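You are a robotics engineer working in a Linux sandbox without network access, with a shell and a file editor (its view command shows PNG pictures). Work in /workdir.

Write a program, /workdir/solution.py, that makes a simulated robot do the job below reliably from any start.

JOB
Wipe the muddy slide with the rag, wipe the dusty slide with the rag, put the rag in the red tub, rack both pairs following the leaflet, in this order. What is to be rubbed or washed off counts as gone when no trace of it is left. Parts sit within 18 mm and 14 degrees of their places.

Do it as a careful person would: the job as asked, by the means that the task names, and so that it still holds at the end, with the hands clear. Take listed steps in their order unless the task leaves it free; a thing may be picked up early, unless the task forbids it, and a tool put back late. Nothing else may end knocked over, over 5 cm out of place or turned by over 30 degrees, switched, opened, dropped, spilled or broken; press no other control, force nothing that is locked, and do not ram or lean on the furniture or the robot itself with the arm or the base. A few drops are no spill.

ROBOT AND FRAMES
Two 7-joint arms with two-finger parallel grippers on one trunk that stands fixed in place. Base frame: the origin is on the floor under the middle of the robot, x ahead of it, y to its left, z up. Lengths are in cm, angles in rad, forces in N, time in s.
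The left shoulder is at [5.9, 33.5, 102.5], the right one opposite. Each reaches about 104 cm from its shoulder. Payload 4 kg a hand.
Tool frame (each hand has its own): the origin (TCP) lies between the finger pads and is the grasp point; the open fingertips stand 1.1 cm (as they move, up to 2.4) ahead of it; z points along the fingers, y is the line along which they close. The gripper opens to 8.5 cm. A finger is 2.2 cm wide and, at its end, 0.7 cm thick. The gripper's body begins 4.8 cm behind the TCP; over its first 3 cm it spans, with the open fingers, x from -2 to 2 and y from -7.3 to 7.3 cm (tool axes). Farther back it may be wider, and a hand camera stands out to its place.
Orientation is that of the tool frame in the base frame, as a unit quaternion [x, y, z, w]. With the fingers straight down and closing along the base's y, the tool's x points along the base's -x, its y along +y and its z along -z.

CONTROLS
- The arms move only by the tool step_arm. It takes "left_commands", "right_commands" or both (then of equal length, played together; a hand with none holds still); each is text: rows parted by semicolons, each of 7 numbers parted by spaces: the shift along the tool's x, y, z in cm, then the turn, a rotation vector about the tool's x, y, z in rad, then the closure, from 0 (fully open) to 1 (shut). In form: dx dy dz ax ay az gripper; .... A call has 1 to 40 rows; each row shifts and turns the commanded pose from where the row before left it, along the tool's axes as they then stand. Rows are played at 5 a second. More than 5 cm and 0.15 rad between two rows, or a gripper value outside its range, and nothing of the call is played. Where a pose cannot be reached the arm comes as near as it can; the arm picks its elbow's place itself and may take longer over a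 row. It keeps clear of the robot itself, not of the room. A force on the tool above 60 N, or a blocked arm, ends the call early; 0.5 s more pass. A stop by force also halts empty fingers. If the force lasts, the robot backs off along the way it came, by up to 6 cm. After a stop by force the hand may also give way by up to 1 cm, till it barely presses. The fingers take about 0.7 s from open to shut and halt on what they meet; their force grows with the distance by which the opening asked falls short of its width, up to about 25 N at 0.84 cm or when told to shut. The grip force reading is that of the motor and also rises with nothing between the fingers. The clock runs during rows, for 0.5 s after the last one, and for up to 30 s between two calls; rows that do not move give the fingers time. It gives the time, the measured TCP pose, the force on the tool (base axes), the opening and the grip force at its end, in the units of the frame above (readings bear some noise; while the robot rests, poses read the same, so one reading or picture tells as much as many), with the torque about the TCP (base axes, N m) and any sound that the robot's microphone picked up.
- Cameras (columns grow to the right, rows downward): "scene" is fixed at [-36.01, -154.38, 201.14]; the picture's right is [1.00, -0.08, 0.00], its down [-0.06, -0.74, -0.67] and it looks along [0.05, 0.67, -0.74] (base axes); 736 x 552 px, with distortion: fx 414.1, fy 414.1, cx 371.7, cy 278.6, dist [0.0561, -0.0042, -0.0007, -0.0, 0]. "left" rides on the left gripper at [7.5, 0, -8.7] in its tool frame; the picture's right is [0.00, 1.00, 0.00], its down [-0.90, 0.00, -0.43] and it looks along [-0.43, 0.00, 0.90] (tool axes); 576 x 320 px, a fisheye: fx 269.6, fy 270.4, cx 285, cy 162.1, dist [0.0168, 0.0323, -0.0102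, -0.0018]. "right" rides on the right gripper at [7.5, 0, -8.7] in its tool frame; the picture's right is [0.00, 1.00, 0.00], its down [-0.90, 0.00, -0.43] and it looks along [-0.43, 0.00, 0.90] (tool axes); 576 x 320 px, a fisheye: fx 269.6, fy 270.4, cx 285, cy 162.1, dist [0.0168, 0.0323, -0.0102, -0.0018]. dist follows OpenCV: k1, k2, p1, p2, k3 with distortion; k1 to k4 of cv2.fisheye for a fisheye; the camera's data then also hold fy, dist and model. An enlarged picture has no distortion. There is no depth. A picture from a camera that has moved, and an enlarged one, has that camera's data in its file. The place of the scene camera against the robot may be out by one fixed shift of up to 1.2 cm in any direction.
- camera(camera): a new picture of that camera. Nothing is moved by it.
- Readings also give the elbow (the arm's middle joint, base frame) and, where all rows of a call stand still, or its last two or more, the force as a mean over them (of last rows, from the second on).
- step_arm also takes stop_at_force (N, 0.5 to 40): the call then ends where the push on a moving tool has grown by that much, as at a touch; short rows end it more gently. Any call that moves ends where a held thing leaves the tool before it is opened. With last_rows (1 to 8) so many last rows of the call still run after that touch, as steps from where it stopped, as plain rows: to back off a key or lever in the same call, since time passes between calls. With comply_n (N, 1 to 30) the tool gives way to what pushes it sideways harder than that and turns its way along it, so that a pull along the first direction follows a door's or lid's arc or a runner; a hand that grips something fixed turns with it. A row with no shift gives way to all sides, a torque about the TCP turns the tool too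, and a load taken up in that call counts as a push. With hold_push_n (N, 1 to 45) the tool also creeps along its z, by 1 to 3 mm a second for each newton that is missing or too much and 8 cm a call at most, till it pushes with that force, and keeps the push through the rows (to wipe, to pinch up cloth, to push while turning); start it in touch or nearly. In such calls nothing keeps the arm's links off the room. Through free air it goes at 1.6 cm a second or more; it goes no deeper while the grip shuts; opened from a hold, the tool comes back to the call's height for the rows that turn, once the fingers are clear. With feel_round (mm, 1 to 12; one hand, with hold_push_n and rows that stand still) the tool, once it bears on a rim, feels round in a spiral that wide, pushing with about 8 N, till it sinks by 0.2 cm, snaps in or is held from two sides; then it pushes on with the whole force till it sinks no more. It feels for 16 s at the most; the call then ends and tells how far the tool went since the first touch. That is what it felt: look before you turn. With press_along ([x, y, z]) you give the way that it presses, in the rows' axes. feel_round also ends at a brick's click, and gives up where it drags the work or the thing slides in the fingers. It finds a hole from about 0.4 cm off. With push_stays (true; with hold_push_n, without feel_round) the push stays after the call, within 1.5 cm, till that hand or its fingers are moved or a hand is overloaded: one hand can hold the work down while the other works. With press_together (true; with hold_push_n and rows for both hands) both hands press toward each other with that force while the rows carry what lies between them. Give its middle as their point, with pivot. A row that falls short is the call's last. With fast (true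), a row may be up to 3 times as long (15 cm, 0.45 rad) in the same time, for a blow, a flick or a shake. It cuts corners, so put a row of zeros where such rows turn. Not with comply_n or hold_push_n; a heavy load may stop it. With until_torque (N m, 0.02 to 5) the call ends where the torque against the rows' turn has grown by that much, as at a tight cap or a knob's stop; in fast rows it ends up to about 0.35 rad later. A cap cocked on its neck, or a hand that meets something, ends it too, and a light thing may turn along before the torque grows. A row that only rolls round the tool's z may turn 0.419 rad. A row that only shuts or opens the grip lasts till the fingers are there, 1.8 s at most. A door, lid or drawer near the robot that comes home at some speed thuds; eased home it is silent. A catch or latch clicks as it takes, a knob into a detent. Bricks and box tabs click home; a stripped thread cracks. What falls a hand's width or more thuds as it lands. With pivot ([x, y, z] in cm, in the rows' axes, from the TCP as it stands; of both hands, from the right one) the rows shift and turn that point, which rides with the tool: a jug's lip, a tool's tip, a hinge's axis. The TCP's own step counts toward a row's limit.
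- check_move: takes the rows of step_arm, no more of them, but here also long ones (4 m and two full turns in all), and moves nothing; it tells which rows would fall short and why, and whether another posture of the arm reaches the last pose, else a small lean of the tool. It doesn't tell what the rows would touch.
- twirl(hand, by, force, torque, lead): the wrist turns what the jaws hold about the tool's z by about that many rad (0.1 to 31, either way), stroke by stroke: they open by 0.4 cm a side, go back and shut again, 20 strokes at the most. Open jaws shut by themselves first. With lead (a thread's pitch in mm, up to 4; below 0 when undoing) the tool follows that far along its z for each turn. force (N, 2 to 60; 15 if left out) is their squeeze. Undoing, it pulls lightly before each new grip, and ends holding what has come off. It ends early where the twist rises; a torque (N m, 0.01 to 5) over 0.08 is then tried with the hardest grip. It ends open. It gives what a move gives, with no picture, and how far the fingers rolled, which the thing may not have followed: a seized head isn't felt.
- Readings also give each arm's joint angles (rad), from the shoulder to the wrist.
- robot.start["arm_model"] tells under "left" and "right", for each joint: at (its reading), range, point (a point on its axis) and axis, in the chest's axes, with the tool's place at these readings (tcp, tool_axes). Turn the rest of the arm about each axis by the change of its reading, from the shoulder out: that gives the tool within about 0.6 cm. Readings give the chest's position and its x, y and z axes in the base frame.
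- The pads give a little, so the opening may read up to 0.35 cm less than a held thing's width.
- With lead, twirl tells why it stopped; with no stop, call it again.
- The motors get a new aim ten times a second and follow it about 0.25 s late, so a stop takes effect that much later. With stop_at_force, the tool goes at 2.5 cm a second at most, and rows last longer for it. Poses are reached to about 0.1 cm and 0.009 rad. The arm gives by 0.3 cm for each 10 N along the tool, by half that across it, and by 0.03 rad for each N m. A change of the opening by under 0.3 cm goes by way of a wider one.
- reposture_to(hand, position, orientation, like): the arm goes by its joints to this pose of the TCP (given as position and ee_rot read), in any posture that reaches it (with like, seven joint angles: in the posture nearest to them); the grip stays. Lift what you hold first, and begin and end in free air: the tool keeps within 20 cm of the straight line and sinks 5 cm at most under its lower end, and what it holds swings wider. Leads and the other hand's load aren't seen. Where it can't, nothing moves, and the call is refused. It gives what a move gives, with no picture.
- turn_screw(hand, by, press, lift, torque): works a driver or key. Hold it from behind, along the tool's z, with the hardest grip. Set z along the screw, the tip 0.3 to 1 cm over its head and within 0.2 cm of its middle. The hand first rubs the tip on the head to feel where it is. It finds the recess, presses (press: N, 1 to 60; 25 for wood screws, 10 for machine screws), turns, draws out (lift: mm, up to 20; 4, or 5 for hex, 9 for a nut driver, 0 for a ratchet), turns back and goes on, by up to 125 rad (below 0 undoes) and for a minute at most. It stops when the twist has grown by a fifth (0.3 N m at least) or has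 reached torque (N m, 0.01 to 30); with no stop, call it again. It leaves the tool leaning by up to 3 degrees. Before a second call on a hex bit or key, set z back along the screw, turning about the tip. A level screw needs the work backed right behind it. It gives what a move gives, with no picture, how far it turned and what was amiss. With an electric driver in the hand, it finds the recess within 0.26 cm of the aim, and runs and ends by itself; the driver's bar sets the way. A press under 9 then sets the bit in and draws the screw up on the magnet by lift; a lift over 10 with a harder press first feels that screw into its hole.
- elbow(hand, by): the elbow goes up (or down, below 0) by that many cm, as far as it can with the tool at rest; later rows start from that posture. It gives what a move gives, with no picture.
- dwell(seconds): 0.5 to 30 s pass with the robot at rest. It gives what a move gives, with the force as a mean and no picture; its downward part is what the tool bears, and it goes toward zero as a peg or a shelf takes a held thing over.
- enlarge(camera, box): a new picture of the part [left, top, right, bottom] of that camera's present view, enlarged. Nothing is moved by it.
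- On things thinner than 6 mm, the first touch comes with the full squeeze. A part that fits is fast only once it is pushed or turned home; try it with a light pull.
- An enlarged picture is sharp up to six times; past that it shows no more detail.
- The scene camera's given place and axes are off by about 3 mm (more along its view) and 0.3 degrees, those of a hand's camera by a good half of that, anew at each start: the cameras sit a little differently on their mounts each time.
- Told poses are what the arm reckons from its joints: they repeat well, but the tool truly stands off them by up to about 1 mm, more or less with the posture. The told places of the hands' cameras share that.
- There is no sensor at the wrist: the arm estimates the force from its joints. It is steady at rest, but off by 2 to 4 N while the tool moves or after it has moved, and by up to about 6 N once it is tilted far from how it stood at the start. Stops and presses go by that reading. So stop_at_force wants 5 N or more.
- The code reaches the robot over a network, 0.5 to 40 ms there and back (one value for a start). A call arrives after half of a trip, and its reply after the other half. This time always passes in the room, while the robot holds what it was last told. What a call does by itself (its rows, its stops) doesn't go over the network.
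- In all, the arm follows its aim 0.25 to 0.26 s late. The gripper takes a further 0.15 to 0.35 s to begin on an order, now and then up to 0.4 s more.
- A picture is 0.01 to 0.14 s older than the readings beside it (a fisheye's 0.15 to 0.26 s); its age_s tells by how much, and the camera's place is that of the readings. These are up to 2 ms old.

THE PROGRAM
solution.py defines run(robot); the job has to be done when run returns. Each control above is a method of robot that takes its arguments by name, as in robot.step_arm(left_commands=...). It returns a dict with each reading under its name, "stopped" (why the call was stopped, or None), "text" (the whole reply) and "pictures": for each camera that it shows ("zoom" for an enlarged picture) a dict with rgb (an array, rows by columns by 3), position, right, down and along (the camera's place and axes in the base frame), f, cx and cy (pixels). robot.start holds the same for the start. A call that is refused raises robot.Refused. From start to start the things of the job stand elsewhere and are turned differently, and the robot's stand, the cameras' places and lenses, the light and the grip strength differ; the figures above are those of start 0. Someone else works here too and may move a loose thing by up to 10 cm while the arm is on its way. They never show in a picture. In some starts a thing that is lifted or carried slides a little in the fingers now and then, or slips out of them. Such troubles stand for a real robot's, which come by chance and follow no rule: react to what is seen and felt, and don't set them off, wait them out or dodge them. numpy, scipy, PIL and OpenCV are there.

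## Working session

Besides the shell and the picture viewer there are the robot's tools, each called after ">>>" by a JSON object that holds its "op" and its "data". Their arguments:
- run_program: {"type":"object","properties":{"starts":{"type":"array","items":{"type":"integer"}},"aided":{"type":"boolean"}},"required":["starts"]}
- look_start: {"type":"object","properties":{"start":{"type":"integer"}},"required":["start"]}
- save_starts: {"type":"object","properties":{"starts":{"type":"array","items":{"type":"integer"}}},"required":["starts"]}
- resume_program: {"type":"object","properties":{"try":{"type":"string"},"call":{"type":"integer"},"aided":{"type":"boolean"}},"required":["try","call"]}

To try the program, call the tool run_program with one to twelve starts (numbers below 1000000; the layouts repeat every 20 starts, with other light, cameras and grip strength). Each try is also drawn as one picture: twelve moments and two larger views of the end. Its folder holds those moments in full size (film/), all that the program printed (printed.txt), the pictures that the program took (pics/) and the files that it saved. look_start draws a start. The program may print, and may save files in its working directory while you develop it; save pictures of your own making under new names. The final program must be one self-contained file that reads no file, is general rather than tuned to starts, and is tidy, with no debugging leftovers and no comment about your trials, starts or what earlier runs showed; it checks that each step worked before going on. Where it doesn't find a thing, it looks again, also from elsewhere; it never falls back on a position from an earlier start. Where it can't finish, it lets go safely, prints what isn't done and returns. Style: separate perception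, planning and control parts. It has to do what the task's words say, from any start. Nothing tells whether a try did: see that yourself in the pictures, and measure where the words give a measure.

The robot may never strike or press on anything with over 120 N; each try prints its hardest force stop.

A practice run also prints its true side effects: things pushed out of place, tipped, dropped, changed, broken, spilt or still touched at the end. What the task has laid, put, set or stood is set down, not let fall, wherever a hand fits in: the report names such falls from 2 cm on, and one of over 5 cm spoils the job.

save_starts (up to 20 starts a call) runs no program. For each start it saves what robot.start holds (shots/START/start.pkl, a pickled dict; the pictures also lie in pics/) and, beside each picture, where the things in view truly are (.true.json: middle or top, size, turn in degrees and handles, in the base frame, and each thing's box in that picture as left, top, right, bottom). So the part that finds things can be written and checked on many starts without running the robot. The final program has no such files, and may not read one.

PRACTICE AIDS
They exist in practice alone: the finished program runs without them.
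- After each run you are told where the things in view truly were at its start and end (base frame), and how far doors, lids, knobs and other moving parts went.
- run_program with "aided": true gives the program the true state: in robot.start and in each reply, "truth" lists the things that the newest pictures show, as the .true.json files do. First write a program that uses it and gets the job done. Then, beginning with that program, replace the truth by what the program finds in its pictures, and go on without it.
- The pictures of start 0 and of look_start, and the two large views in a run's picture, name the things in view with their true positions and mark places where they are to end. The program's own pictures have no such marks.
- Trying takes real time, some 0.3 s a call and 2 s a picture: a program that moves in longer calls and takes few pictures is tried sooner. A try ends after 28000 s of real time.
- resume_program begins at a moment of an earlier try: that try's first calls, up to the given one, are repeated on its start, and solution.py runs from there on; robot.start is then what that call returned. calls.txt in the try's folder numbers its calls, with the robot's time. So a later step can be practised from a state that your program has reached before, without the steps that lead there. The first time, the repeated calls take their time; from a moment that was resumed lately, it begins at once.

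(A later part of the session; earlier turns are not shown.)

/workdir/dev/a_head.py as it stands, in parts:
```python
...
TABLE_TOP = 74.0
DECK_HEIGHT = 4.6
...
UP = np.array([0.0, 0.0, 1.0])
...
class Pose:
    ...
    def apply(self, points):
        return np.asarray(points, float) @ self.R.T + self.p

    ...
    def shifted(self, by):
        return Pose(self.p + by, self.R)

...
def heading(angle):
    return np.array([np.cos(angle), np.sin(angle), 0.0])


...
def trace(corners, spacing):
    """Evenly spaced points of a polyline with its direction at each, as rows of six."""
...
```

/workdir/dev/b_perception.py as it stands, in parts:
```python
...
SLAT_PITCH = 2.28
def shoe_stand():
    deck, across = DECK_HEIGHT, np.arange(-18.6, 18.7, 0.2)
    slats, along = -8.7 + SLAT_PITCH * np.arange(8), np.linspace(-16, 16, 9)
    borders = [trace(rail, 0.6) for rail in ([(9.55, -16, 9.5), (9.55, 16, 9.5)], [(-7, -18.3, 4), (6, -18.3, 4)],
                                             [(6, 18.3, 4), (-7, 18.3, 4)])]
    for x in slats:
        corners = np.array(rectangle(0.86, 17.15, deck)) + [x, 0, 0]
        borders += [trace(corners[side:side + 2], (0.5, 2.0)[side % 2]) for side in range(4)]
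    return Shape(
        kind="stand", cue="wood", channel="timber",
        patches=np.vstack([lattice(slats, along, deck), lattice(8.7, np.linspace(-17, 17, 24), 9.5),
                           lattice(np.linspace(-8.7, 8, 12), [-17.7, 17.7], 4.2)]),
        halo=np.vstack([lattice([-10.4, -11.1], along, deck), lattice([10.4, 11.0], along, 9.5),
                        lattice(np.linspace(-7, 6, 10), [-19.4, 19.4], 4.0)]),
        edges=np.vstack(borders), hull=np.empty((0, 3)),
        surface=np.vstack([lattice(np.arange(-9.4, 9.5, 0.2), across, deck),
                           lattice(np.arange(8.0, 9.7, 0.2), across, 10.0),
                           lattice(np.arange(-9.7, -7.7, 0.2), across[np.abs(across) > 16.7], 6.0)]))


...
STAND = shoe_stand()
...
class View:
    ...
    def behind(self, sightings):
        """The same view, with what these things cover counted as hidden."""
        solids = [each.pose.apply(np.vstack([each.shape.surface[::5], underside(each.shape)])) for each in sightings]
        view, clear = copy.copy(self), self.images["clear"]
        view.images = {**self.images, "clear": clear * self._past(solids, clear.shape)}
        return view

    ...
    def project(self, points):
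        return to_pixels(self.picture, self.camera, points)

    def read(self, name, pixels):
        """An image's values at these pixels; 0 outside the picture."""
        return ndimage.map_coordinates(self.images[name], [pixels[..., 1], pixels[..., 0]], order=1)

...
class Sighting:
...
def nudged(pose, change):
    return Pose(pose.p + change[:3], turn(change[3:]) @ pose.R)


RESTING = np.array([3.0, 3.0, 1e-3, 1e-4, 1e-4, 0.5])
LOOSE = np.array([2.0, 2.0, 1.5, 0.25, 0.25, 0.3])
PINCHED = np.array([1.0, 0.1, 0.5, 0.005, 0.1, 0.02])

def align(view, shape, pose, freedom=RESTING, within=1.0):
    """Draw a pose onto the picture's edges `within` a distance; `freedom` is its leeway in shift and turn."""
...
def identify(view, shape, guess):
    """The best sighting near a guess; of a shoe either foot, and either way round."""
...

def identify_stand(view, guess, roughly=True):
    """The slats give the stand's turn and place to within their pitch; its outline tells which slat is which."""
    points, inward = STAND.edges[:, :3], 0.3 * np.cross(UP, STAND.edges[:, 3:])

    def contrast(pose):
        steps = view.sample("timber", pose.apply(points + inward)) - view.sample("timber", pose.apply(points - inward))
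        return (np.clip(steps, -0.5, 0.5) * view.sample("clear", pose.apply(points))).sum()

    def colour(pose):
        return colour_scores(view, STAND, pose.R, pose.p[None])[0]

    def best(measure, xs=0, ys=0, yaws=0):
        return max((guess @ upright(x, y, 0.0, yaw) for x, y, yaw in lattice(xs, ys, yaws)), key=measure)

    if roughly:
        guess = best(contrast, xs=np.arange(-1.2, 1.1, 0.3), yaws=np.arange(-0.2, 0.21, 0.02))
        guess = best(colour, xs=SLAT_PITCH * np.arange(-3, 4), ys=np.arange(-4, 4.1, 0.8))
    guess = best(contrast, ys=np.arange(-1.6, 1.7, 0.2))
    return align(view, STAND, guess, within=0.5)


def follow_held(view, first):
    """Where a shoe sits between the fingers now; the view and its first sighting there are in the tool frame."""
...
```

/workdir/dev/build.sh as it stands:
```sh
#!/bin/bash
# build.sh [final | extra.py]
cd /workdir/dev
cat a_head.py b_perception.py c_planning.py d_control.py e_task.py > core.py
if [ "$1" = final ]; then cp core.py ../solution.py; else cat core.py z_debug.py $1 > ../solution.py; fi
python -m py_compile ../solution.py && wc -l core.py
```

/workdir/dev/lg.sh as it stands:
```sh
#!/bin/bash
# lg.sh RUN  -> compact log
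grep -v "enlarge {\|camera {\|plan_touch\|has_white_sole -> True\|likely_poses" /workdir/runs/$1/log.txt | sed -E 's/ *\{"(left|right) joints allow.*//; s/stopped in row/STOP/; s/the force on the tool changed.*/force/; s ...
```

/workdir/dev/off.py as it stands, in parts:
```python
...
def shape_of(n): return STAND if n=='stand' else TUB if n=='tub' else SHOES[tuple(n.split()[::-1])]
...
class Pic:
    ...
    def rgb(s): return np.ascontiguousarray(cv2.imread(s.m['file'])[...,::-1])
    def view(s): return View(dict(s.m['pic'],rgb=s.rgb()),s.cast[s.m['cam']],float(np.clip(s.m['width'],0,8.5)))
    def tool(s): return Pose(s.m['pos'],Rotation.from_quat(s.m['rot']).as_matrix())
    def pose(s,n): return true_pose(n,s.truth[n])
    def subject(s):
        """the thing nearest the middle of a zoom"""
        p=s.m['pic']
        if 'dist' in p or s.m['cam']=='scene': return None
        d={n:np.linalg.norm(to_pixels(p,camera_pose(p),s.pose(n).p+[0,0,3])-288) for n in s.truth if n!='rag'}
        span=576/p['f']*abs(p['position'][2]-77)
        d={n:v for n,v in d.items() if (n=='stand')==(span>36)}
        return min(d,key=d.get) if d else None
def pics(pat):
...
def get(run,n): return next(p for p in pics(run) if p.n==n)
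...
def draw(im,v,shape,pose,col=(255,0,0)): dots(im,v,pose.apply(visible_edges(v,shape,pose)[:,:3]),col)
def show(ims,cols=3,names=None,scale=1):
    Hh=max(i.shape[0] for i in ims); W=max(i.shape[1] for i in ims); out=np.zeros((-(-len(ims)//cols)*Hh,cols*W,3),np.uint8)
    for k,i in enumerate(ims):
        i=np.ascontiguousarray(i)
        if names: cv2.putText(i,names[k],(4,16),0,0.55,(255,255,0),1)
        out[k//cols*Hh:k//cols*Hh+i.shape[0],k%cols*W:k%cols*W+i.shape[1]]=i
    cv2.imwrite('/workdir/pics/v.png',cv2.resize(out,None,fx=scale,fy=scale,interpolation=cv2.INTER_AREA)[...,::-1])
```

```bash
cd /workdir/dev; cat t8.py; cat > t9.py <<'E'
from off import *
ims=[];names=[]
for run,n in (('009_start8',168),('009_start8',136)):
    p=get(run,n); v=p.view(); im=p.rgb(); raw=im.copy()
    draw(im,v,STAND,p.pose('stand')); ims+= [raw,im]; names+=[p.name]*2
show(ims,2,names,1.4)
E
python t9.py
```

```text
from off import *
rng=np.random.default_rng(0)
for p in pics(sys.argv[1]):
    oth=[Sighting(shape_of(n),p.pose(n),1,1,1) for n in p.truth if ' ' in n]
    if p.subject()=='stand' and 'has_stayed' not in p.why and p.n>30:
        v=p.view().behind(oth); t=p.pose('stand'); o=[]
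        for k in range(4):
            s=identify(v,STAND,nudged(t,rng.uniform(-1,1,6)*[3,2.5,0,0,0,.12])); o.append(np.r_[(s.pose.p-t.p)[:2],np.degrees(s.pose.yaw-t.yaw),s.match,s.seen,s.colour])
        print(p.name,np.median(o,0).round(2),np.ptp(o,axis=0).round(1)[:3])
    if 'check_hold' in p.why and p.tool().p[0]>p.pose('stand').p[0]-10:
        t=p.pose('stand'); s=align(p.view().behind(oth),STAND,t.shifted([.3,.3,0]),within=.6); print('   held',p.name,np.r_[(s.pose.p-t.p)[:2],np.degrees(s.pose.yaw-t.yaw),s.match,s.seen,s.colour].round(2))
```

View /workdir/pics/v.png

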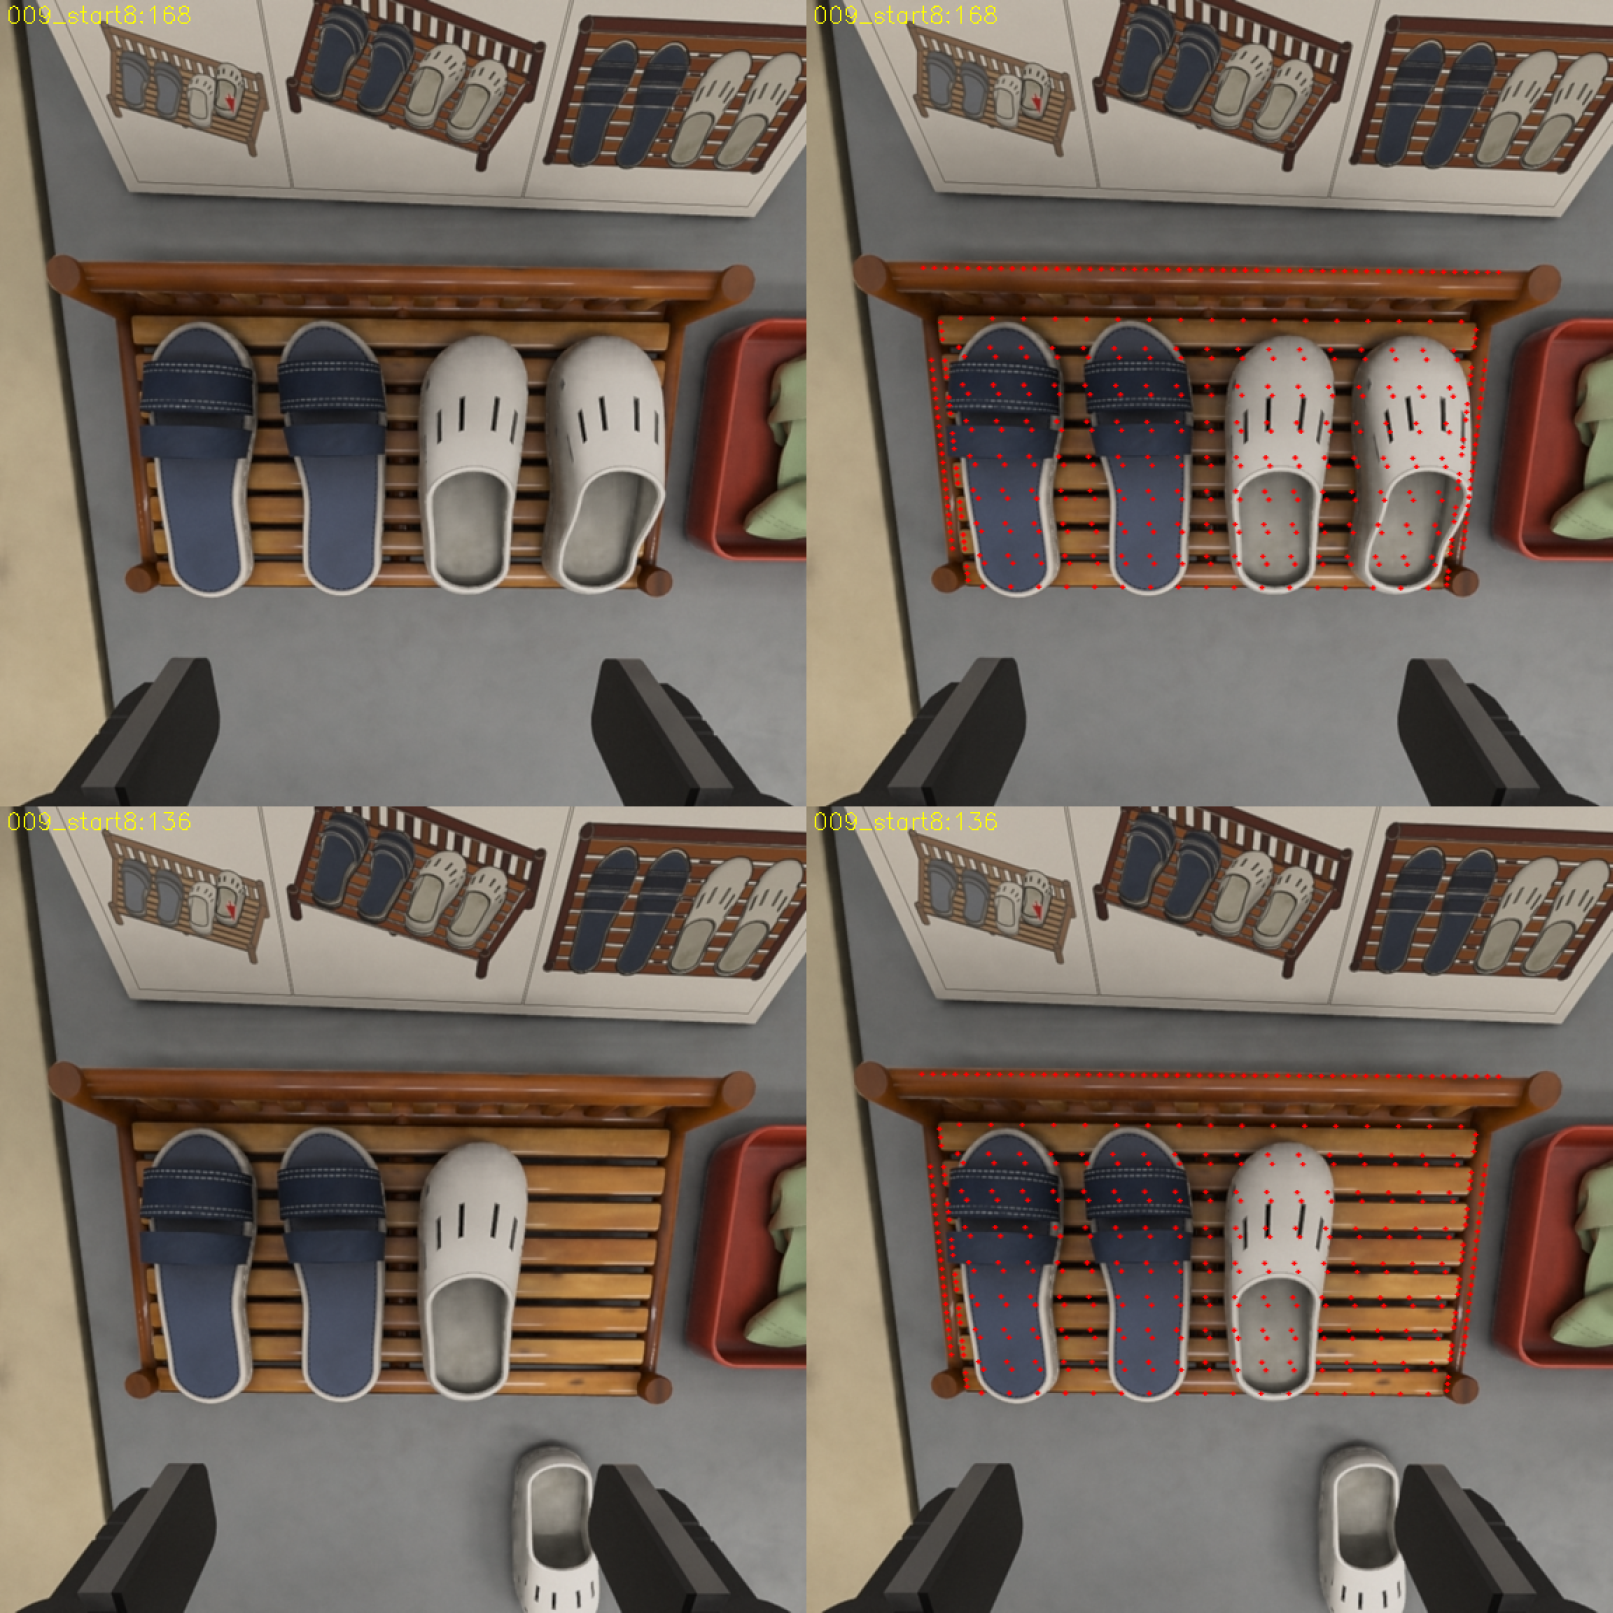

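```bash
cd /workdir/dev; python - <<'E'
s=open('b_perception.py').read()
s=s.replace('''        borders += [trace(corners[side:side + 2], (0.5, 2.0)[side % 2]) for side in range(4)]
''','''        borders += [trace(corners[side:side + 2], (0.5, 2.0)[side % 2]) for side in range(4)]
    for (x, top), y in itertools.product(((-8.7, 6.0), (8.7, 10.0)), (-17.7, 17.7)):
        outward = np.arctan2(y, 0.5 * x)
        borders.append(trace([(x, y, top) + 0.95 * heading(a) for a in outward + np.linspace(-1.2, 1.2, 9)], 0.15))
''')
open('b_perception.py','w').write(s)
E
./build.sh; cat > t9.py <<'E'
from off import *
ims=[];names=[]
for run,n in (('009_start8',168),('009_start2',None),('009_start6',None)):
    p=get(run,n) if n else [q for q in pics(run) if q.subject()=='stand'][-1]
    v=p.view(); im=p.rgb(); t=p.pose('stand')
    oth=[Sighting(shape_of(n),p.pose(n),1,1,1) for n in p.truth if ' ' in n]
    s=identify(v.behind(oth),STAND,t)
    print(s.pose.p-t.p,s.match)
    P=v.project(s.pose.apply(STAND.edges[:,:3]))
    for x,z in ((8.7,10),(-8.7,6)):
        for y in (17.7,-17.7):
            c=v.project(s.pose.apply([x,y,z])); M=np.array([[6,0,150-6*c[0]],[0,6,150-6*c[1]]]); cr=cv2.warpAffine(im,M,(300,300),flags=cv2.INTER_CUBIC)
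            for q in P@M[:,:2].T+M[:,2]: cv2.circle(cr,(int(q[0]),int(q[1])),2,(0,255,255),-1)
            ims.append(cr);names.append(p.name)
show(ims,4,names,1)
E
python t9.py
```

```text
1457 core.py
[1.84116482e-01 3.63056690e-01 1.21303487e-05] 0.5802980480600873
[ 1.24197240e-01 -1.22560516e-01  1.72740047e-05] 0.7615740740740741
[ 3.86801077e-02 -3.77314537e-02 -1.57176677e-05] 0.7862107623318387
```

View /workdir/pics/v.png

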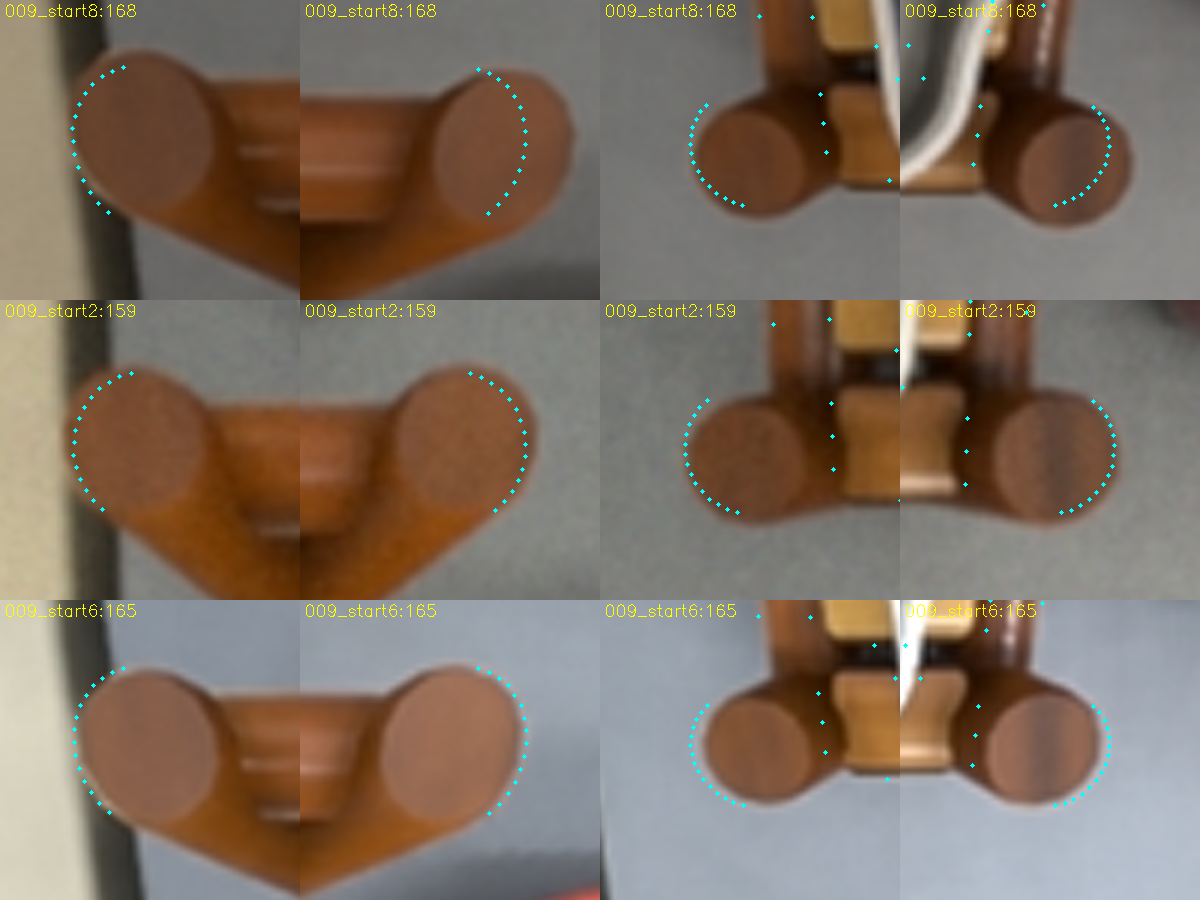

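```bash
cd /workdir/dev; python - <<'E'
s=open('b_perception.py').read()
s=s.replace("LOOSE = np.array([2.0, 2.0, 1.5, 0.25, 0.25, 0.3])\n","LEVEL = np.array([3.0, 3.0, 0.5, 1e-4, 1e-4, 0.5])\n")
s=s.replace('''def identify_stand(view, guess, roughly=True):''','''def identify_stand(view, guess):''')
s=s.replace('''    if roughly:
        guess = best(contrast, xs=np.arange(-1.2, 1.1, 0.3), yaws=np.arange(-0.2, 0.21, 0.02))
        guess = best(colour, xs=SLAT_PITCH * np.arange(-3, 4), ys=np.arange(-4, 4.1, 0.8))
    guess = best(contrast, ys=np.arange(-1.6, 1.7, 0.2))
    return align(view, STAND, guess, within=0.5)
''','''    guess = best(contrast, xs=np.arange(-1.2, 1.1, 0.3), yaws=np.arange(-0.2, 0.21, 0.02))
    guess = best(colour, xs=SLAT_PITCH * np.arange(-3, 4), ys=np.arange(-4, 4.1, 0.8))
    guess = best(contrast, ys=np.arange(-1.6, 1.7, 0.2))
    stand = align(view, STAND, guess, LEVEL)
    sight = stand.pose.p + DECK_HEIGHT * UP - view.camera.p
    return replace(stand, pose=stand.pose.shifted(sight * (TABLE_TOP - stand.pose.p[2]) / sight[2]))
''')
open('b_perception.py','w').write(s)
E
./build.sh; cat > t8.py <<'E'
from off import *
rng=np.random.default_rng(0); A=[];B=[]
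for p in pics(sys.argv[1]):
    oth=[Sighting(shape_of(n),p.pose(n),1,1,1) for n in p.truth if ' ' in n]
    if p.subject()=='stand' and 'has_stayed' not in p.why:
        v=p.view().behind(oth if p.n>30 else []); t=p.pose('stand'); o=[]
        for k in range(3):
            s=identify(v,STAND,nudged(t,rng.uniform(-1,1,6)*[3,2.5,0,0,0,.12])); o.append(np.r_[(s.pose.p-t.p)[:2],np.degrees(s.pose.yaw-t.yaw),s.match,s.seen,s.colour,s.score])
        A+=o
        if np.abs(o)[:,:2].max()>.35 or np.min(o,0)[-1]<.56: print(p.name,np.median(o,0).round(2),np.ptp(o,axis=0).round(1)[:3])
    if 'check_hold' in p.why and p.tool().p[0]>p.pose('stand').p[0]-10:
        t=p.pose('stand'); s=align(p.view().behind(oth),STAND,t.shifted([.3,.3,0]),within=.7); o=np.r_[(s.pose.p-t.p)[:2],np.degrees(s.pose.yaw-t.yaw),s.match,s.seen,s.colour]; B.append(o)
        if np.abs(o)[:2].max()>.4: print('   held',p.name,o.round(2))
for X in A,B: print(len(X),np.mean(X,0).round(2),np.std(X,0).round(2),np.min(X,0).round(2),np.max(X,0).round(2))
E
time python t8.py '00[89]_*'
```

```text
1458 core.py
008_start0:10 [ 0.34  0.01 -0.51  0.72  0.25  0.39  0.72] [2.4 0.1 0.6]
008_start0:101 [0.51 0.01 0.19 0.84 1.   0.97 0.84] [0. 0. 0.]
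   held 008_start0:168 [ 0.49 -0.22 -0.24  0.68  0.32  0.59]
008_start0:174 [0.48 0.08 0.18 0.81 0.57 0.93 0.81] [0.3 0.1 1.1]
008_start0:212 [0.37 0.08 0.33 0.79 0.45 0.77 0.79] [0. 0. 0.]
   held 008_start12:115 [-0.08  0.41 -0.03  0.87  0.36  0.57]
008_start19:150 [0.16 0.2  0.41 0.84 0.5  0.91 0.84] [4.8 0.  8.9]
009_start1:9 [ 0.02  0.38 -0.01  0.72  1.    0.98  0.72] [0. 0. 0.]
009_start1:10 [ 0.02  0.31 -0.12  0.75  0.23  0.34  0.75] [2.  0.9 8.3]
009_start1:101 [0.09 0.4  0.01 0.84 0.85 0.95 0.84] [0. 0. 0.]
   held 009_start1:114 [ 0.19 -0.49 -0.28  0.72  0.47  0.75]
009_start11:10 [ 0.13 -0.2  -0.3   0.5   0.21  0.22  0.44] [2.9 1.8 9.9]
009_start11:93 [ 0.38 -0.03  0.05  0.82  1.    1.    0.82] [0. 0. 0.]
009_start11:172 [ 0.1  -0.1  -0.11  0.85  0.61  0.99  0.85] [1.  0.3 4.2]
   held 009_start14:93 [0.24 0.43 0.12 0.86 0.34 0.57]
   held 009_start14:112 [ 0.03 -0.46 -0.2   0.73  0.46  0.76]
009_start14:161 [ 1.   -0.6   0.01  0.22  0.48  0.5   0.22] [ 1.6  3.2 12.5]
009_start15:10 [ 1.01 -0.38 -3.3   0.46  0.16  0.2   0.36] [7.3 0.9 9.9]
009_start15:159 [-0.05  0.07  0.08  0.86  0.43  0.76  0.86] [2.4 1.  9.8]
009_start2:159 [ 0.09 -0.14 -0.09  0.84  0.48  0.86  0.84] [ 3.8  5.7 13.6]
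009_start3:10 [-0.12 -0.45  0.04  0.37  0.17  0.24  0.32] [4.8 1.  4.9]
009_start3:82 [ 0.38 -0.21 -0.13  0.83  1.    0.98  0.83] [0. 0. 0.]
   held 009_start3:94 [-0.03  0.45 -0.06  0.81  0.4   0.67]
   held 009_start3:114 [ 0.47 -0.48 -0.39  0.77  0.49  0.84]
009_start3:163 [ 0.41 -0.15 -0.33  0.82  0.5   0.89  0.82] [0. 0. 0.]
009_start6:165 [ 0.08 -0.03  0.16  0.86  0.46  0.81  0.86] [0.2 0.2 7.2]
   held 009_start8:192 [-0.    0.51  0.3   0.92  0.03  0.06]
   held 009_start8:209 [0.12 0.54 0.62 0.8  0.07 0.01]
   held 009_start8:229 [-0.02  0.52  0.47  0.92  0.04  0.05]
321 [ 0.18  0.01 -0.07  0.8   0.73  0.91  0.8 ] [0.64 0.41 1.57 0.12 0.23 0.18 0.13] [ -2.04  -3.45 -13.73   0.17   0.16  -0.06   0.  ] [7.39 5.51 9.29 0.87 1.   1.   0.87]
70 [ 0.05  0.01 -0.03  0.76  0.27  0.37] [0.15 0.24 0.39 0.13 0.14 0.25] [-0.36 -0.49 -0.85  0.18  0.02  0.  ] [0.49 0.54 0.82 1.   0.5  0.92]
real	0m41.973s
user	0m41.283s
sys	0m0.332s
```

```bash
cd /workdir/dev; ./lg.sh 009_start11 | awk '/>> rack . 3/{f=1} f' | head -75
```

```text
 >> rack . 3
 >> survey . (left clog)
132 t219 travel/move l 4 (56.56,5.00,111.93 y-0.3 s12) F [0.4, -0.1, 1.7] w 8.53 0.0 
 identify -> [left clog (48.33,4.67,74.00 y175.3 s0) m0.87 s1.00 c0.89 ERR [ 0.03 -0.13 -0.05] -0.7 tilt 0]
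 survey -> None
135 t222 travel/move l 7 (42.85,4.44,95.81 y0.3 s12) F [0.3, -0.3, 1.0] w 8.53 0.0 
 identify -> [left clog (48.22,4.73,74.00 y175.6 s0) m0.92 s1.00 c0.87 ERR [-0.08 -0.07 -0.05] -0.4 tilt 0]
 plan_transfer -> transfer right (-3.41,0.26,2.85 y0.0 s10) w5.67 o7.9 c-3.11
137 t225 make_way/move l 9 (49.98,31.22,101.06 y-0.1 s14) F [0.5, -1.5, 0.2] w 8.53 0.1 
138 t228 travel/move r 11 (44.14,1.08,95.95 y41.8 s12) F [2.7, -1.7, 0.7] w 8.53 0.0 
 identify -> [left clog (48.46,4.98,74.00 y175.5 s0) m0.89 s1.00 c0.90 ERR [ 0.16 0.18 -0.05] -0.5 tilt 0]
140 t229 make_way/move l 2 (49.96,34.42,100.91 y0.3 s14) F [-0.3, -1.1, 0.0] w 8.53 0.1 
 TRUTH left clog [50.5, 9.9, 76.6] 175.0 0 
141 t234 travel/move r 23 (51.86,4.48,84.34 y175.7 s10) F [1.7, -1.2, -1.2] w 7.92 0.1 
 TRUTH left clog [50.7, 10.2, 76.6] 174.0 0 
 align -> [left clog (48.01,5.13,74.00 y175.6 s0) m0.93 s1.00 c0.90 ERR [-2.69 -5.07 -0.05] 1.6 tilt 0]
 TRUTH left clog [51.8, 13.0, 76.6] 173.0 0 
143 t238 move_shoe/lower r 17 (51.86,4.50,76.89 y175.6 s10) F [1.1, -0.8, 0.3] w 7.92 0.0 
 lower -> 0.04
144 t240 move_shoe/set_fingers r 4 (51.84,4.51,76.88 y175.6 s10) F [1.1, -0.6, 0.7] w 0.0 27.6 
145 t242 release/set_fingers r 4 (51.90,4.52,76.91 y175.6 s10) F [0.2, -1.3, -1.0] w 7.92 0.1 
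146 t244 rise/move r 6 (51.93,4.46,89.07 y175.6 s10) F [0.7, -0.8, -1.0] w 7.92 0.2 
 >> rack . 3
 plan_transfer -> transfer right (-3.41,0.26,2.85 y0.0 s10) w5.67 o7.9 c-3.10
147 t249 travel/move r 21 (44.32,1.29,95.85 y42.2 s12) F [1.3, -0.4, 0.9] w 8.53 0.0 
 identify -> [left clog (45.28,3.96,74.00 y173.6 s0) m0.03 s1.00 c0.02 ERR [-6.52 -9.04 -0.05] 0.6 tilt 0]
 identify -> [left clog (51.99,13.24,74.00 y172.8 s0) m0.71 s0.96 c0.89 ERR [ 0.19 0.24 -0.05] -0.2 tilt 0]
151 t251 make_way/move l 3 (50.08,39.36,100.98 y-0.2 s14) F [1.6, -1.0, 0.6] w 8.53 0.0 
152 t252 travel/move r 4 (48.17,9.37,95.89 y45.3 s12) F [0.1, -0.1, 0.0] w 8.53 0.1 
 identify -> [left clog (52.02,13.26,74.00 y172.4 s0) m0.88 s1.00 c0.90 ERR [ 0.22 0.26 -0.05] -0.6 tilt 0]
 >> rack . 3
 plan_transfer -> transfer left (-3.51,0.26,2.91 y180.0 s15) w5.67 o7.9 c-2.57
154 t255 make_way/move r 9 (50.03,-16.09,100.95 y0.1 s14) F [1.7, 0.4, -0.3] w 8.53 0.1 
155 t257 travel/move l 8 (46.62,13.90,95.83 y-7.6 s12) F [0.8, -0.1, 0.4] w 8.53 0.0 
 identify -> [left clog (51.74,12.94,74.00 y172.4 s0) m0.92 s1.00 c0.89 ERR [-0.06 -0.06 -0.05] -0.6 tilt 0]
157 t259 make_way/move r 6 (49.97,-35.74,101.02 y-0.1 s14) F [1.6, -0.3, -0.7] w 8.53 0.0 
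158 t261 travel/move l 7 (55.17,12.25,84.38 y-7.7 s15) F [1.7, -0.4, 0.3] w 7.92 0.1 
 align -> [left clog (52.03,13.01,74.00 y172.5 s0) m0.87 s1.00 c0.88 ERR [ 0.23 0.01 -0.05] -0.5 tilt 0]
160 t265 move_shoe/lower l 17 (55.21,12.27,76.92 y-7.6 s15) F [0.8, -0.9, 1.2] w 7.92 0.1 
 lower -> 0.01
161 t267 move_shoe/set_fingers l 4 (55.23,12.28,76.97 y-7.3 s15) F [0.7, -0.3, 0.2] w 5.75 35.7 
 align -> [left clog (-3.04,-0.31,4.28 y-179.6 s16) m0.50 s0.84 c0.54]
 plan_carry -> 90.41
 TRUTH left clog [51.7, 12.9, 90.0] 172.0 0 
163 t269 move_shoe/move l 7 (55.15,12.19,90.41 y-7.6 s15) F [1.6, -0.9, -1.2] w 5.75 35.5 
 align -> [left clog (-2.25,-0.26,3.82 y-179.8 s15) m0.64 s0.78 c0.41]
 follow_held -> [left clog (-2.20,-0.25,3.78 y-179.7 s16) m0.65 s0.78 c0.42]
 TRUTH left clog [67.9, -5.9, 90.0] 0.0 0 
165 t276 move_shoe/move l 28 (64.44,-5.67,90.42 y179.9 s15) F [-1.1, -1.0, -0.4] w 5.75 35.2 
 align -> [left clog (-2.41,-0.28,3.95 y-179.7 s14) m0.59 s0.80 c0.70]
 follow_held -> [left clog (-2.41,-0.28,3.95 y-179.7 s14) m0.59 s0.80 c0.70]
 align -> [stand (70.87,-1.22,74.00 y-0.4 s0) m0.90 s0.22 c0.40 ERR [-0.13 0.28 0. ] -0.4 tilt 0]
 TRUTH left clog [70.3, -5.5, 89.9] -1.0 1 
167 t278 move_shoe/move l 2 (66.87,-5.17,90.37 y179.5 s14) F [0.6, -0.2, -0.5] w 5.75 35.9 
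 TRUTH left clog [70.6, -5.5, 81.2] -1.0 1 
168 t283 move_shoe/lower l 24 (67.13,-5.19,81.67 y179.4 s14) F [1.0, -0.4, 4.8] w 5.75 35.7 STOP 23 (left hand): force
 lower -> 0.23
169 t285 release/set_fingers l 4 (67.04,-5.19,81.61 y179.3 s14) F [-0.5, -0.7, 1.7] w 6.64 0.0 
170 t286 rise/move l 5 (67.00,-5.18,89.07 y179.3 s14) F [-0.1, -0.4, 0.6] w 6.64 0.2 
 >> check_stand .
171 t292 travel/move l 26 (60.92,-1.72,103.53 y-0.2 s22) F [0.2, -0.3, 0.3] w 8.53 0.0 
 identify -> [stand (71.09,-1.61,74.00 y-0.1 s0) m0.83 s0.58 c0.99 ERR [ 0.09 -0.11 0. ] -0.1 tilt 0]
 identify -> [left clog (70.66,-5.60,78.60 y-1.2 s0) m0.85 s1.00 c0.87 ERR [ 0.16 -0.1 -0.05] -0.2 tilt 0]
 identify -> [left slide (69.55,10.58,78.60 y0.2 s0) m0.92 s1.00 c0.88 ERR [ 0.15 -0.32 -0. ] -0.8 tilt 0]
 identify -> [right slide (69.71,2.67,78.60 y1.3 s0) m0.93 s1.00 c0.96 ERR [ 0.11 -0.13 0. ] 0.3 tilt 0]
 check_stand -> None
 rack -> True
 >> rack . 4
 >> survey . (right clog)
176 t294 travel/move l 4 (56.53,5.01,111.94 y-0.1 s12) F [0.9, -1.2, 0.4] w 8.53 0.1 
 identify -> [left clog (70.67,-5.65,78.60 y-0.8 s0) m0.83 s1.00 c0.82 ERR [ 0.17 -0.15 -0.05] 0.2 tilt 0]
 identify -> [left clog (77.08,-5.55,78.60 y-179.0 s0) m0.50 s0.61 c0.72 ERR [ 6.58 -0.05 -0.05] -178.0 tilt 0]
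 identify -> [left clog (26.24,9.95,74.00 y-2.1 s0) m0.27 s1.00 c0.72 ERR [-44.26 15.45 -4.65] -1.1 tilt 0]
 identify -> [right clog (26.13,-5.41,74.00 y-0.5 s0) m0.24 s1.00 c0.81 ERR [-23.37 8.99 -0.05] 177.5 tilt 0]
182 t297 travel/move l 7 (44.52,24.94,111.76 y-0.1 s12) F [0.9, -2.4, 0.7] w 8.53 0.0 
```

```bash
cd /workdir/dev; ./lg.sh 009_start11 | head -60; ./lg.sh 009_start11 | awk '/>> rack . 4/{f=1} f' | sed -n 8,32p
```

```text
 TRUTH rag [50.2, -28.6, 74.6] None None 76.4
 TRUTH left slide [50.1, -4.1, 76.8] 0.0 0 
 TRUTH right slide [44.4, 20.0, 76.8] -70.0 0 
 TRUTH tub [71.5, -32.0, 74.4] -90.0 None 
 TRUTH left clog [48.3, 4.8, 76.6] 176.0 0 
 TRUTH right clog [49.5, -14.4, 76.6] -178.0 0 
 TRUTH stand [71.0, -1.5, 79.0] -90.0 0 
cast {'left': array([-0.01106447, 0.02548665], dtype=float32), 'right': array([-0.0651751 , 0.06851165], dtype=float32)}
3 t8 get_ready/unfold l 1 (49.96,45.00,106.98 y0.0 s14) F [-0.5, -1.9, 1.8] w 8.53 0.0 
4 t9 unfold/move l 2 (50.03,44.99,107.00 y0.0 s14) F [-0.3, -1.7, 1.8] w 8.53 0.1 
5 t16 get_ready/unfold r 1 (49.98,-45.06,106.99 y0.2 s14) F [1.3, -1.3, -0.4] w 8.53 0.0 
6 t17 unfold/move r 2 (50.00,-44.93,106.98 y-0.4 s14) F [1.6, -0.9, -0.8] w 8.53 0.1 
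 >> survey . ( stand, tub, left slide, right slide, left clog, right clog)
7 t20 travel/move l 12 (56.52,5.02,111.92 y0.2 s12) F [-0.4, -0.8, 0.6] w 8.53 0.1 
 identify -> [stand (71.09,-1.77,74.00 y-0.1 s0) m0.82 s1.00 c1.00 ERR [ 0.09 -0.27 -0. ] -0.1 tilt 0]
 identify -> [tub (71.52,-32.25,74.00 y0.1 s0) m0.74 s1.00 c1.00 ERR [ 0.02 -0.25 0. ] 0.1 tilt None]
 identify -> [right slide (44.62,19.84,74.00 y-69.8 s0) m0.89 s0.57 c0.96 ERR [ 0.22 -0.16 -0. ] 0.2 tilt 0]
 identify -> [right slide (67.35,37.73,74.00 y2.4 s0) m0.64 s1.00 c0.77 ERR [22.95 17.73 0. ] 72.4 tilt 0]
 identify -> [left slide (50.30,-4.22,74.00 y-0.1 s0) m0.93 s1.00 c0.92 ERR [ 0.2 -0.12 -0. ] -0.1 tilt 0]
 identify -> [left clog (48.31,4.71,74.00 y175.5 s0) m0.87 s1.00 c0.89 ERR [ 0.01 -0.09 -0.05] -0.5 tilt 0]
 identify -> [left clog (48.23,4.73,74.00 y175.4 s0) m0.93 s0.75 c0.89 ERR [-0.07 -0.07 -0.05] -0.6 tilt 0]
 identify -> [left clog (26.05,10.19,74.00 y-4.1 s0) m0.30 s0.85 c0.69 ERR [-22.25 5.39 -0.05] 179.9 tilt 0]
 identify -> [left clog (26.05,-5.31,74.00 y0.2 s0) m0.24 s1.00 c0.83 ERR [-22.25 -10.11 -0.05] -175.8 tilt 0]
18 t25 travel/move l 7 (44.56,25.12,111.97 y-0.0 s12) F [0.4, -1.0, 1.9] w 8.53 0.0 
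 identify -> [right clog (46.16,-11.93,74.00 y-112.6 s0) m0.16 s0.95 c0.73 ERR [-3.34 2.47 -0.05] 65.4 tilt 0]
 identify -> [left clog (48.17,4.64,74.00 y173.2 s0) m0.68 s1.00 c0.86 ERR [-0.13 -0.16 -0.05] -2.8 tilt 0]
 identify -> [right clog (41.71,7.18,74.00 y-36.1 s0) m0.25 s1.00 c0.79 ERR [-7.79 21.58 -0.05] 141.9 tilt 0]
 identify -> [right clog (67.36,47.89,74.00 y12.1 s0) m0.21 s0.78 c0.35 ERR [ 1.786e+01 6.229e+01 -5.000e-02] -169.9 tilt 0]
24 t30 travel/move l 12 (37.93,-15.08,110.34 y-0.1 s22) F [-1.3, -0.2, 1.7] w 8.53 0.0 
 identify -> [right clog (48.18,4.30,74.00 y173.4 s0) m0.70 s0.76 c0.91 ERR [-1.32 18.7 -0.05] -8.6 tilt 0]
 survey -> None
 find_rag -> cloth [ 49.5 -28.6 75.5] area 290
28 t34 travel/move l 11 (39.18,19.91,95.79 y0.0 s12) F [-0.2, -1.3, 0.8] w 8.53 0.1 
 identify -> [right slide (44.45,19.90,74.00 y-69.6 s0) m0.90 s1.00 c0.94 ERR [ 0.05 -0.1 -0. ] 0.4 tilt 0]
 find_stain -> stain 0.369 [-3.9 0. 2. ] seen 1.00
31 t36 travel/move l 8 (44.83,-4.35,95.81 y0.0 s12) F [-0.5, -0.3, 0.0] w 8.53 0.0 
 identify -> [left slide (50.24,-4.23,74.00 y-0.2 s0) m0.93 s1.00 c0.93 ERR [ 0.14 -0.13 -0. ] -0.2 tilt 0]
 find_stain -> stain 0.689 [-3.8 0.1 2. ] seen 1.00
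 >> wipe . muddy
 >> pick_rag .
 plan_pinch -> pinch (49.61,-28.73,76.65 y-55.0 s20) o5.9 level True c-2.80
 plan_pinch -> pinch (49.49,-28.57,76.42 y0.0 s0) o5.9 level True c-4.16
34 t39 make_way/move l 4 (50.00,1.47,101.03 y-0.4 s14) F [0.8, -0.2, 0.2] w 8.53 0.1 
35 t41 travel/move r 6 (43.97,-28.58,103.38 y-0.1 s12) F [1.6, -1.1, -0.1] w 8.53 0.0 
 find_rag -> cloth [ 49.7 -28.8 75.5] area 291
 plan_pinch -> pinch (49.69,-28.77,76.42 y0.0 s0) o5.9 level True c-4.16
37 t44 travel/move r 7 (49.65,-28.73,84.41 y0.5 s0) F [1.2, -0.9, 0.0] w 5.92 0.1 
 find_rag -> cloth [ 50.5 -29.2 75.5] area 224
39 t49 pick_rag/lower r 24 (49.75,-28.76,76.05 y-0.1 s0) F [0.7, -1.2, 1.9] w 5.92 0.3 STOP 23 (right hand): force
 lower -> -0.37
 TRUTH rag [50.3, -28.4, 74.8] None None 77.5
40 t55 pick_rag/set_fingers r 4 (49.85,-28.73,76.58 y-0.1 s1) F [1.9, -0.3, 4.9] w 0.24 6.9 
 TRUTH rag [49.8, -29.0, 90.3] None None 96.6
41 t57 rise/move r 9 (49.83,-28.70,95.77 y-0.1 s0) F [0.9, -0.9, 0.5] w 0.24 6.7 
 rag_share_below -> 1.00
 pick_rag -> right
 TRUTH rag [50.7, -34.3, 95.7] None None 102.3
43 t59 make_way/move r 4 (50.04,-34.20,100.99 y-0.1 s14) F [2.4, -1.0, -0.1] w 0.24 6.9 
 TRUTH rag [50.7, -34.5, 95.6] None None 102.3
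44 t60 travel/move l 4 (44.78,-4.23,95.90 y0.1 s12) F [0.6, -1.0, 1.6] w 8.53 0.1 
182 t297 travel/move l 7 (44.52,24.94,111.76 y-0.1 s12) F [0.9, -2.4, 0.7] w 8.53 0.0 
 identify -> [right clog (67.34,47.92,74.00 y12.2 s0) m0.21 s0.79 c0.34 ERR [ 1.784e+01 6.232e+01 -5.000e-02] -169.8 tilt 0]
 identify -> [left clog (48.44,-12.60,74.00 y-143.6 s0) m0.21 s1.00 c0.81 ERR [-22.06 -7.1 -4.65] -142.6 tilt 0]
 identify -> [left clog (25.18,49.42,74.00 y75.5 s0) m0.09 s0.17 c0.48 ERR [-45.32 54.92 -4.65] 76.5 tilt 0]
 identify -> [left clog (24.54,56.83,74.00 y-2.6 s0) m0.05 s0.57 c0.45 ERR [-45.96 62.33 -4.65] -1.6 tilt 0]
188 t300 make_way/move r 4 (49.96,-45.01,101.03 y-0.2 s14) F [1.2, -0.8, -0.3] w 8.53 0.0 
189 t303 travel/move l 12 (38.14,-14.99,110.39 y0.2 s22) F [0.1, -0.8, 2.0] w 8.53 0.1 
 identify -> [right clog (49.38,-14.62,74.00 y-178.0 s0) m0.94 s1.00 c0.87 ERR [-0.12 -0.22 -0.05] -0.0 tilt 0]
 survey -> None
192 t306 travel/move l 5 (43.90,-14.66,95.88 y0.0 s12) F [0.9, -1.4, 1.2] w 8.53 0.1 
 identify -> [right clog (49.37,-14.51,74.00 y-178.0 s0) m0.92 s1.00 c0.86 ERR [-0.13 -0.11 -0.05] -0.0 tilt 0]
 plan_transfer -> transfer right (-3.10,-0.26,2.78 y0.0 s5) w5.67 o7.9 c-2.38
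194 t308 make_way/move l 9 (49.95,13.27,101.09 y-0.1 s14) F [0.0, -0.5, 0.5] w 8.53 0.0 
195 t311 travel/move r 9 (44.22,-16.72,95.69 y23.9 s12) F [0.6, -0.7, 0.5] w 8.53 0.1 
 identify -> [right clog (49.59,-14.42,74.00 y-177.9 s0) m0.90 s1.00 c0.89 ERR [ 0.09 -0.02 -0.05] 0.1 tilt 0]
197 t316 travel/move r 25 (52.63,-14.07,84.36 y-177.8 s5) F [1.1, 0.0, 0.0] w 7.92 0.0 
 align -> [right clog (49.11,-14.45,74.00 y-177.9 s0) m0.90 s0.92 c0.89 ERR [-0.39 -0.05 -0.05] 0.1 tilt 0]
199 t320 move_shoe/lower r 18 (52.70,-14.01,76.76 y-177.7 s5) F [1.0, -0.7, 1.3] w 7.92 0.1 
 lower -> -0.02
200 t322 move_shoe/set_fingers r 4 (52.69,-14.04,76.77 y-177.8 s5) F [0.8, 0.1, 0.0] w 5.73 35.4 
 align -> [right clog (3.76,-0.24,2.49 y-0.3 s6) m0.89 s0.70 c0.69]
 plan_carry -> 87.28
 TRUTH right clog [49.4, -14.5, 87.1] -178.0 1 
202 t324 move_shoe/move r 6 (52.63,-14.08,87.26 y-177.8 s5) F [1.9, -0.5, -1.1] w 5.73 35.4 
 align -> [right clog (3.75,-0.24,2.49 y-0.4 s6) m0.88 s0.70 c0.67]
```

```bash
cd /workdir/dev; grep -h "left the tool" ../runs/00[89]_*/log.txt | cut -c1-110; cat > t9.py <<'E'
from off import *
ims=[];names=[]
for run,n,name in (('009_start11',162,'left clog'),('009_start11',164,'left clog'),('009_start8',126,'left clog'),('009_start8',130,'left clog'),('009_start11',159,'left clog'),('009_start11',201,'right clog')):
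    p=get(run,n); v=p.view(); im=p.rgb()
    draw(im,v,shape_of(name),p.pose(name)); ims+= [im]; names+=[p.name]
show(ims,2,names,1.4)
E
python t9.py
```

```text
176 t321 move_shoe/move l 7 (57.54,15.17,89.43 y-16.9 s5) F [1.2, -0.5, -0.1] w 0.0 18.0 q [0.4, 0.7, 0.2, 1.3
150 t263 move_shoe/move l 6 (54.00,2.69,85.32 y-176.2 s10) F [1.5, -0.8, 0.6] w 0.0 29.9 q [0.1, 1.1, -0.9, 1.
149 t259 move_shoe/move l 7 (54.44,7.42,89.56 y0.3 s15) F [1.2, -0.9, -0.1] w 0.0 17.3 q [0.4, 0.9, -0.1, 1.0,
197 t325 move_shoe/move r 29 (60.49,-13.42,86.52 y75.2 s4) F [-0.7, 2.4, 0.7] w 0.0 17.1 q [0.2, 0.9, -0.2, 1.
213 t349 move_shoe/move r 6 (57.77,-13.40,85.35 y-119.2 s10) F [-0.9, 0.8, -1.2] w 0.0 24.3 q [0.7, 0.9, 0.5, 
148 t262 move_shoe/move l 6 (51.24,1.13,85.38 y-174.2 s10) F [-0.1, 0.4, 0.7] w 0.24 1.9 q [0.2, 1.0, -0.7, 1.
180 t303 move_shoe/move l 4 (66.08,17.49,84.12 y1.7 s5) F [1.7, 0.3, 0.6] w 0.0 16.6 q [0.3, 0.9, 0.1, 1.2, -0
```

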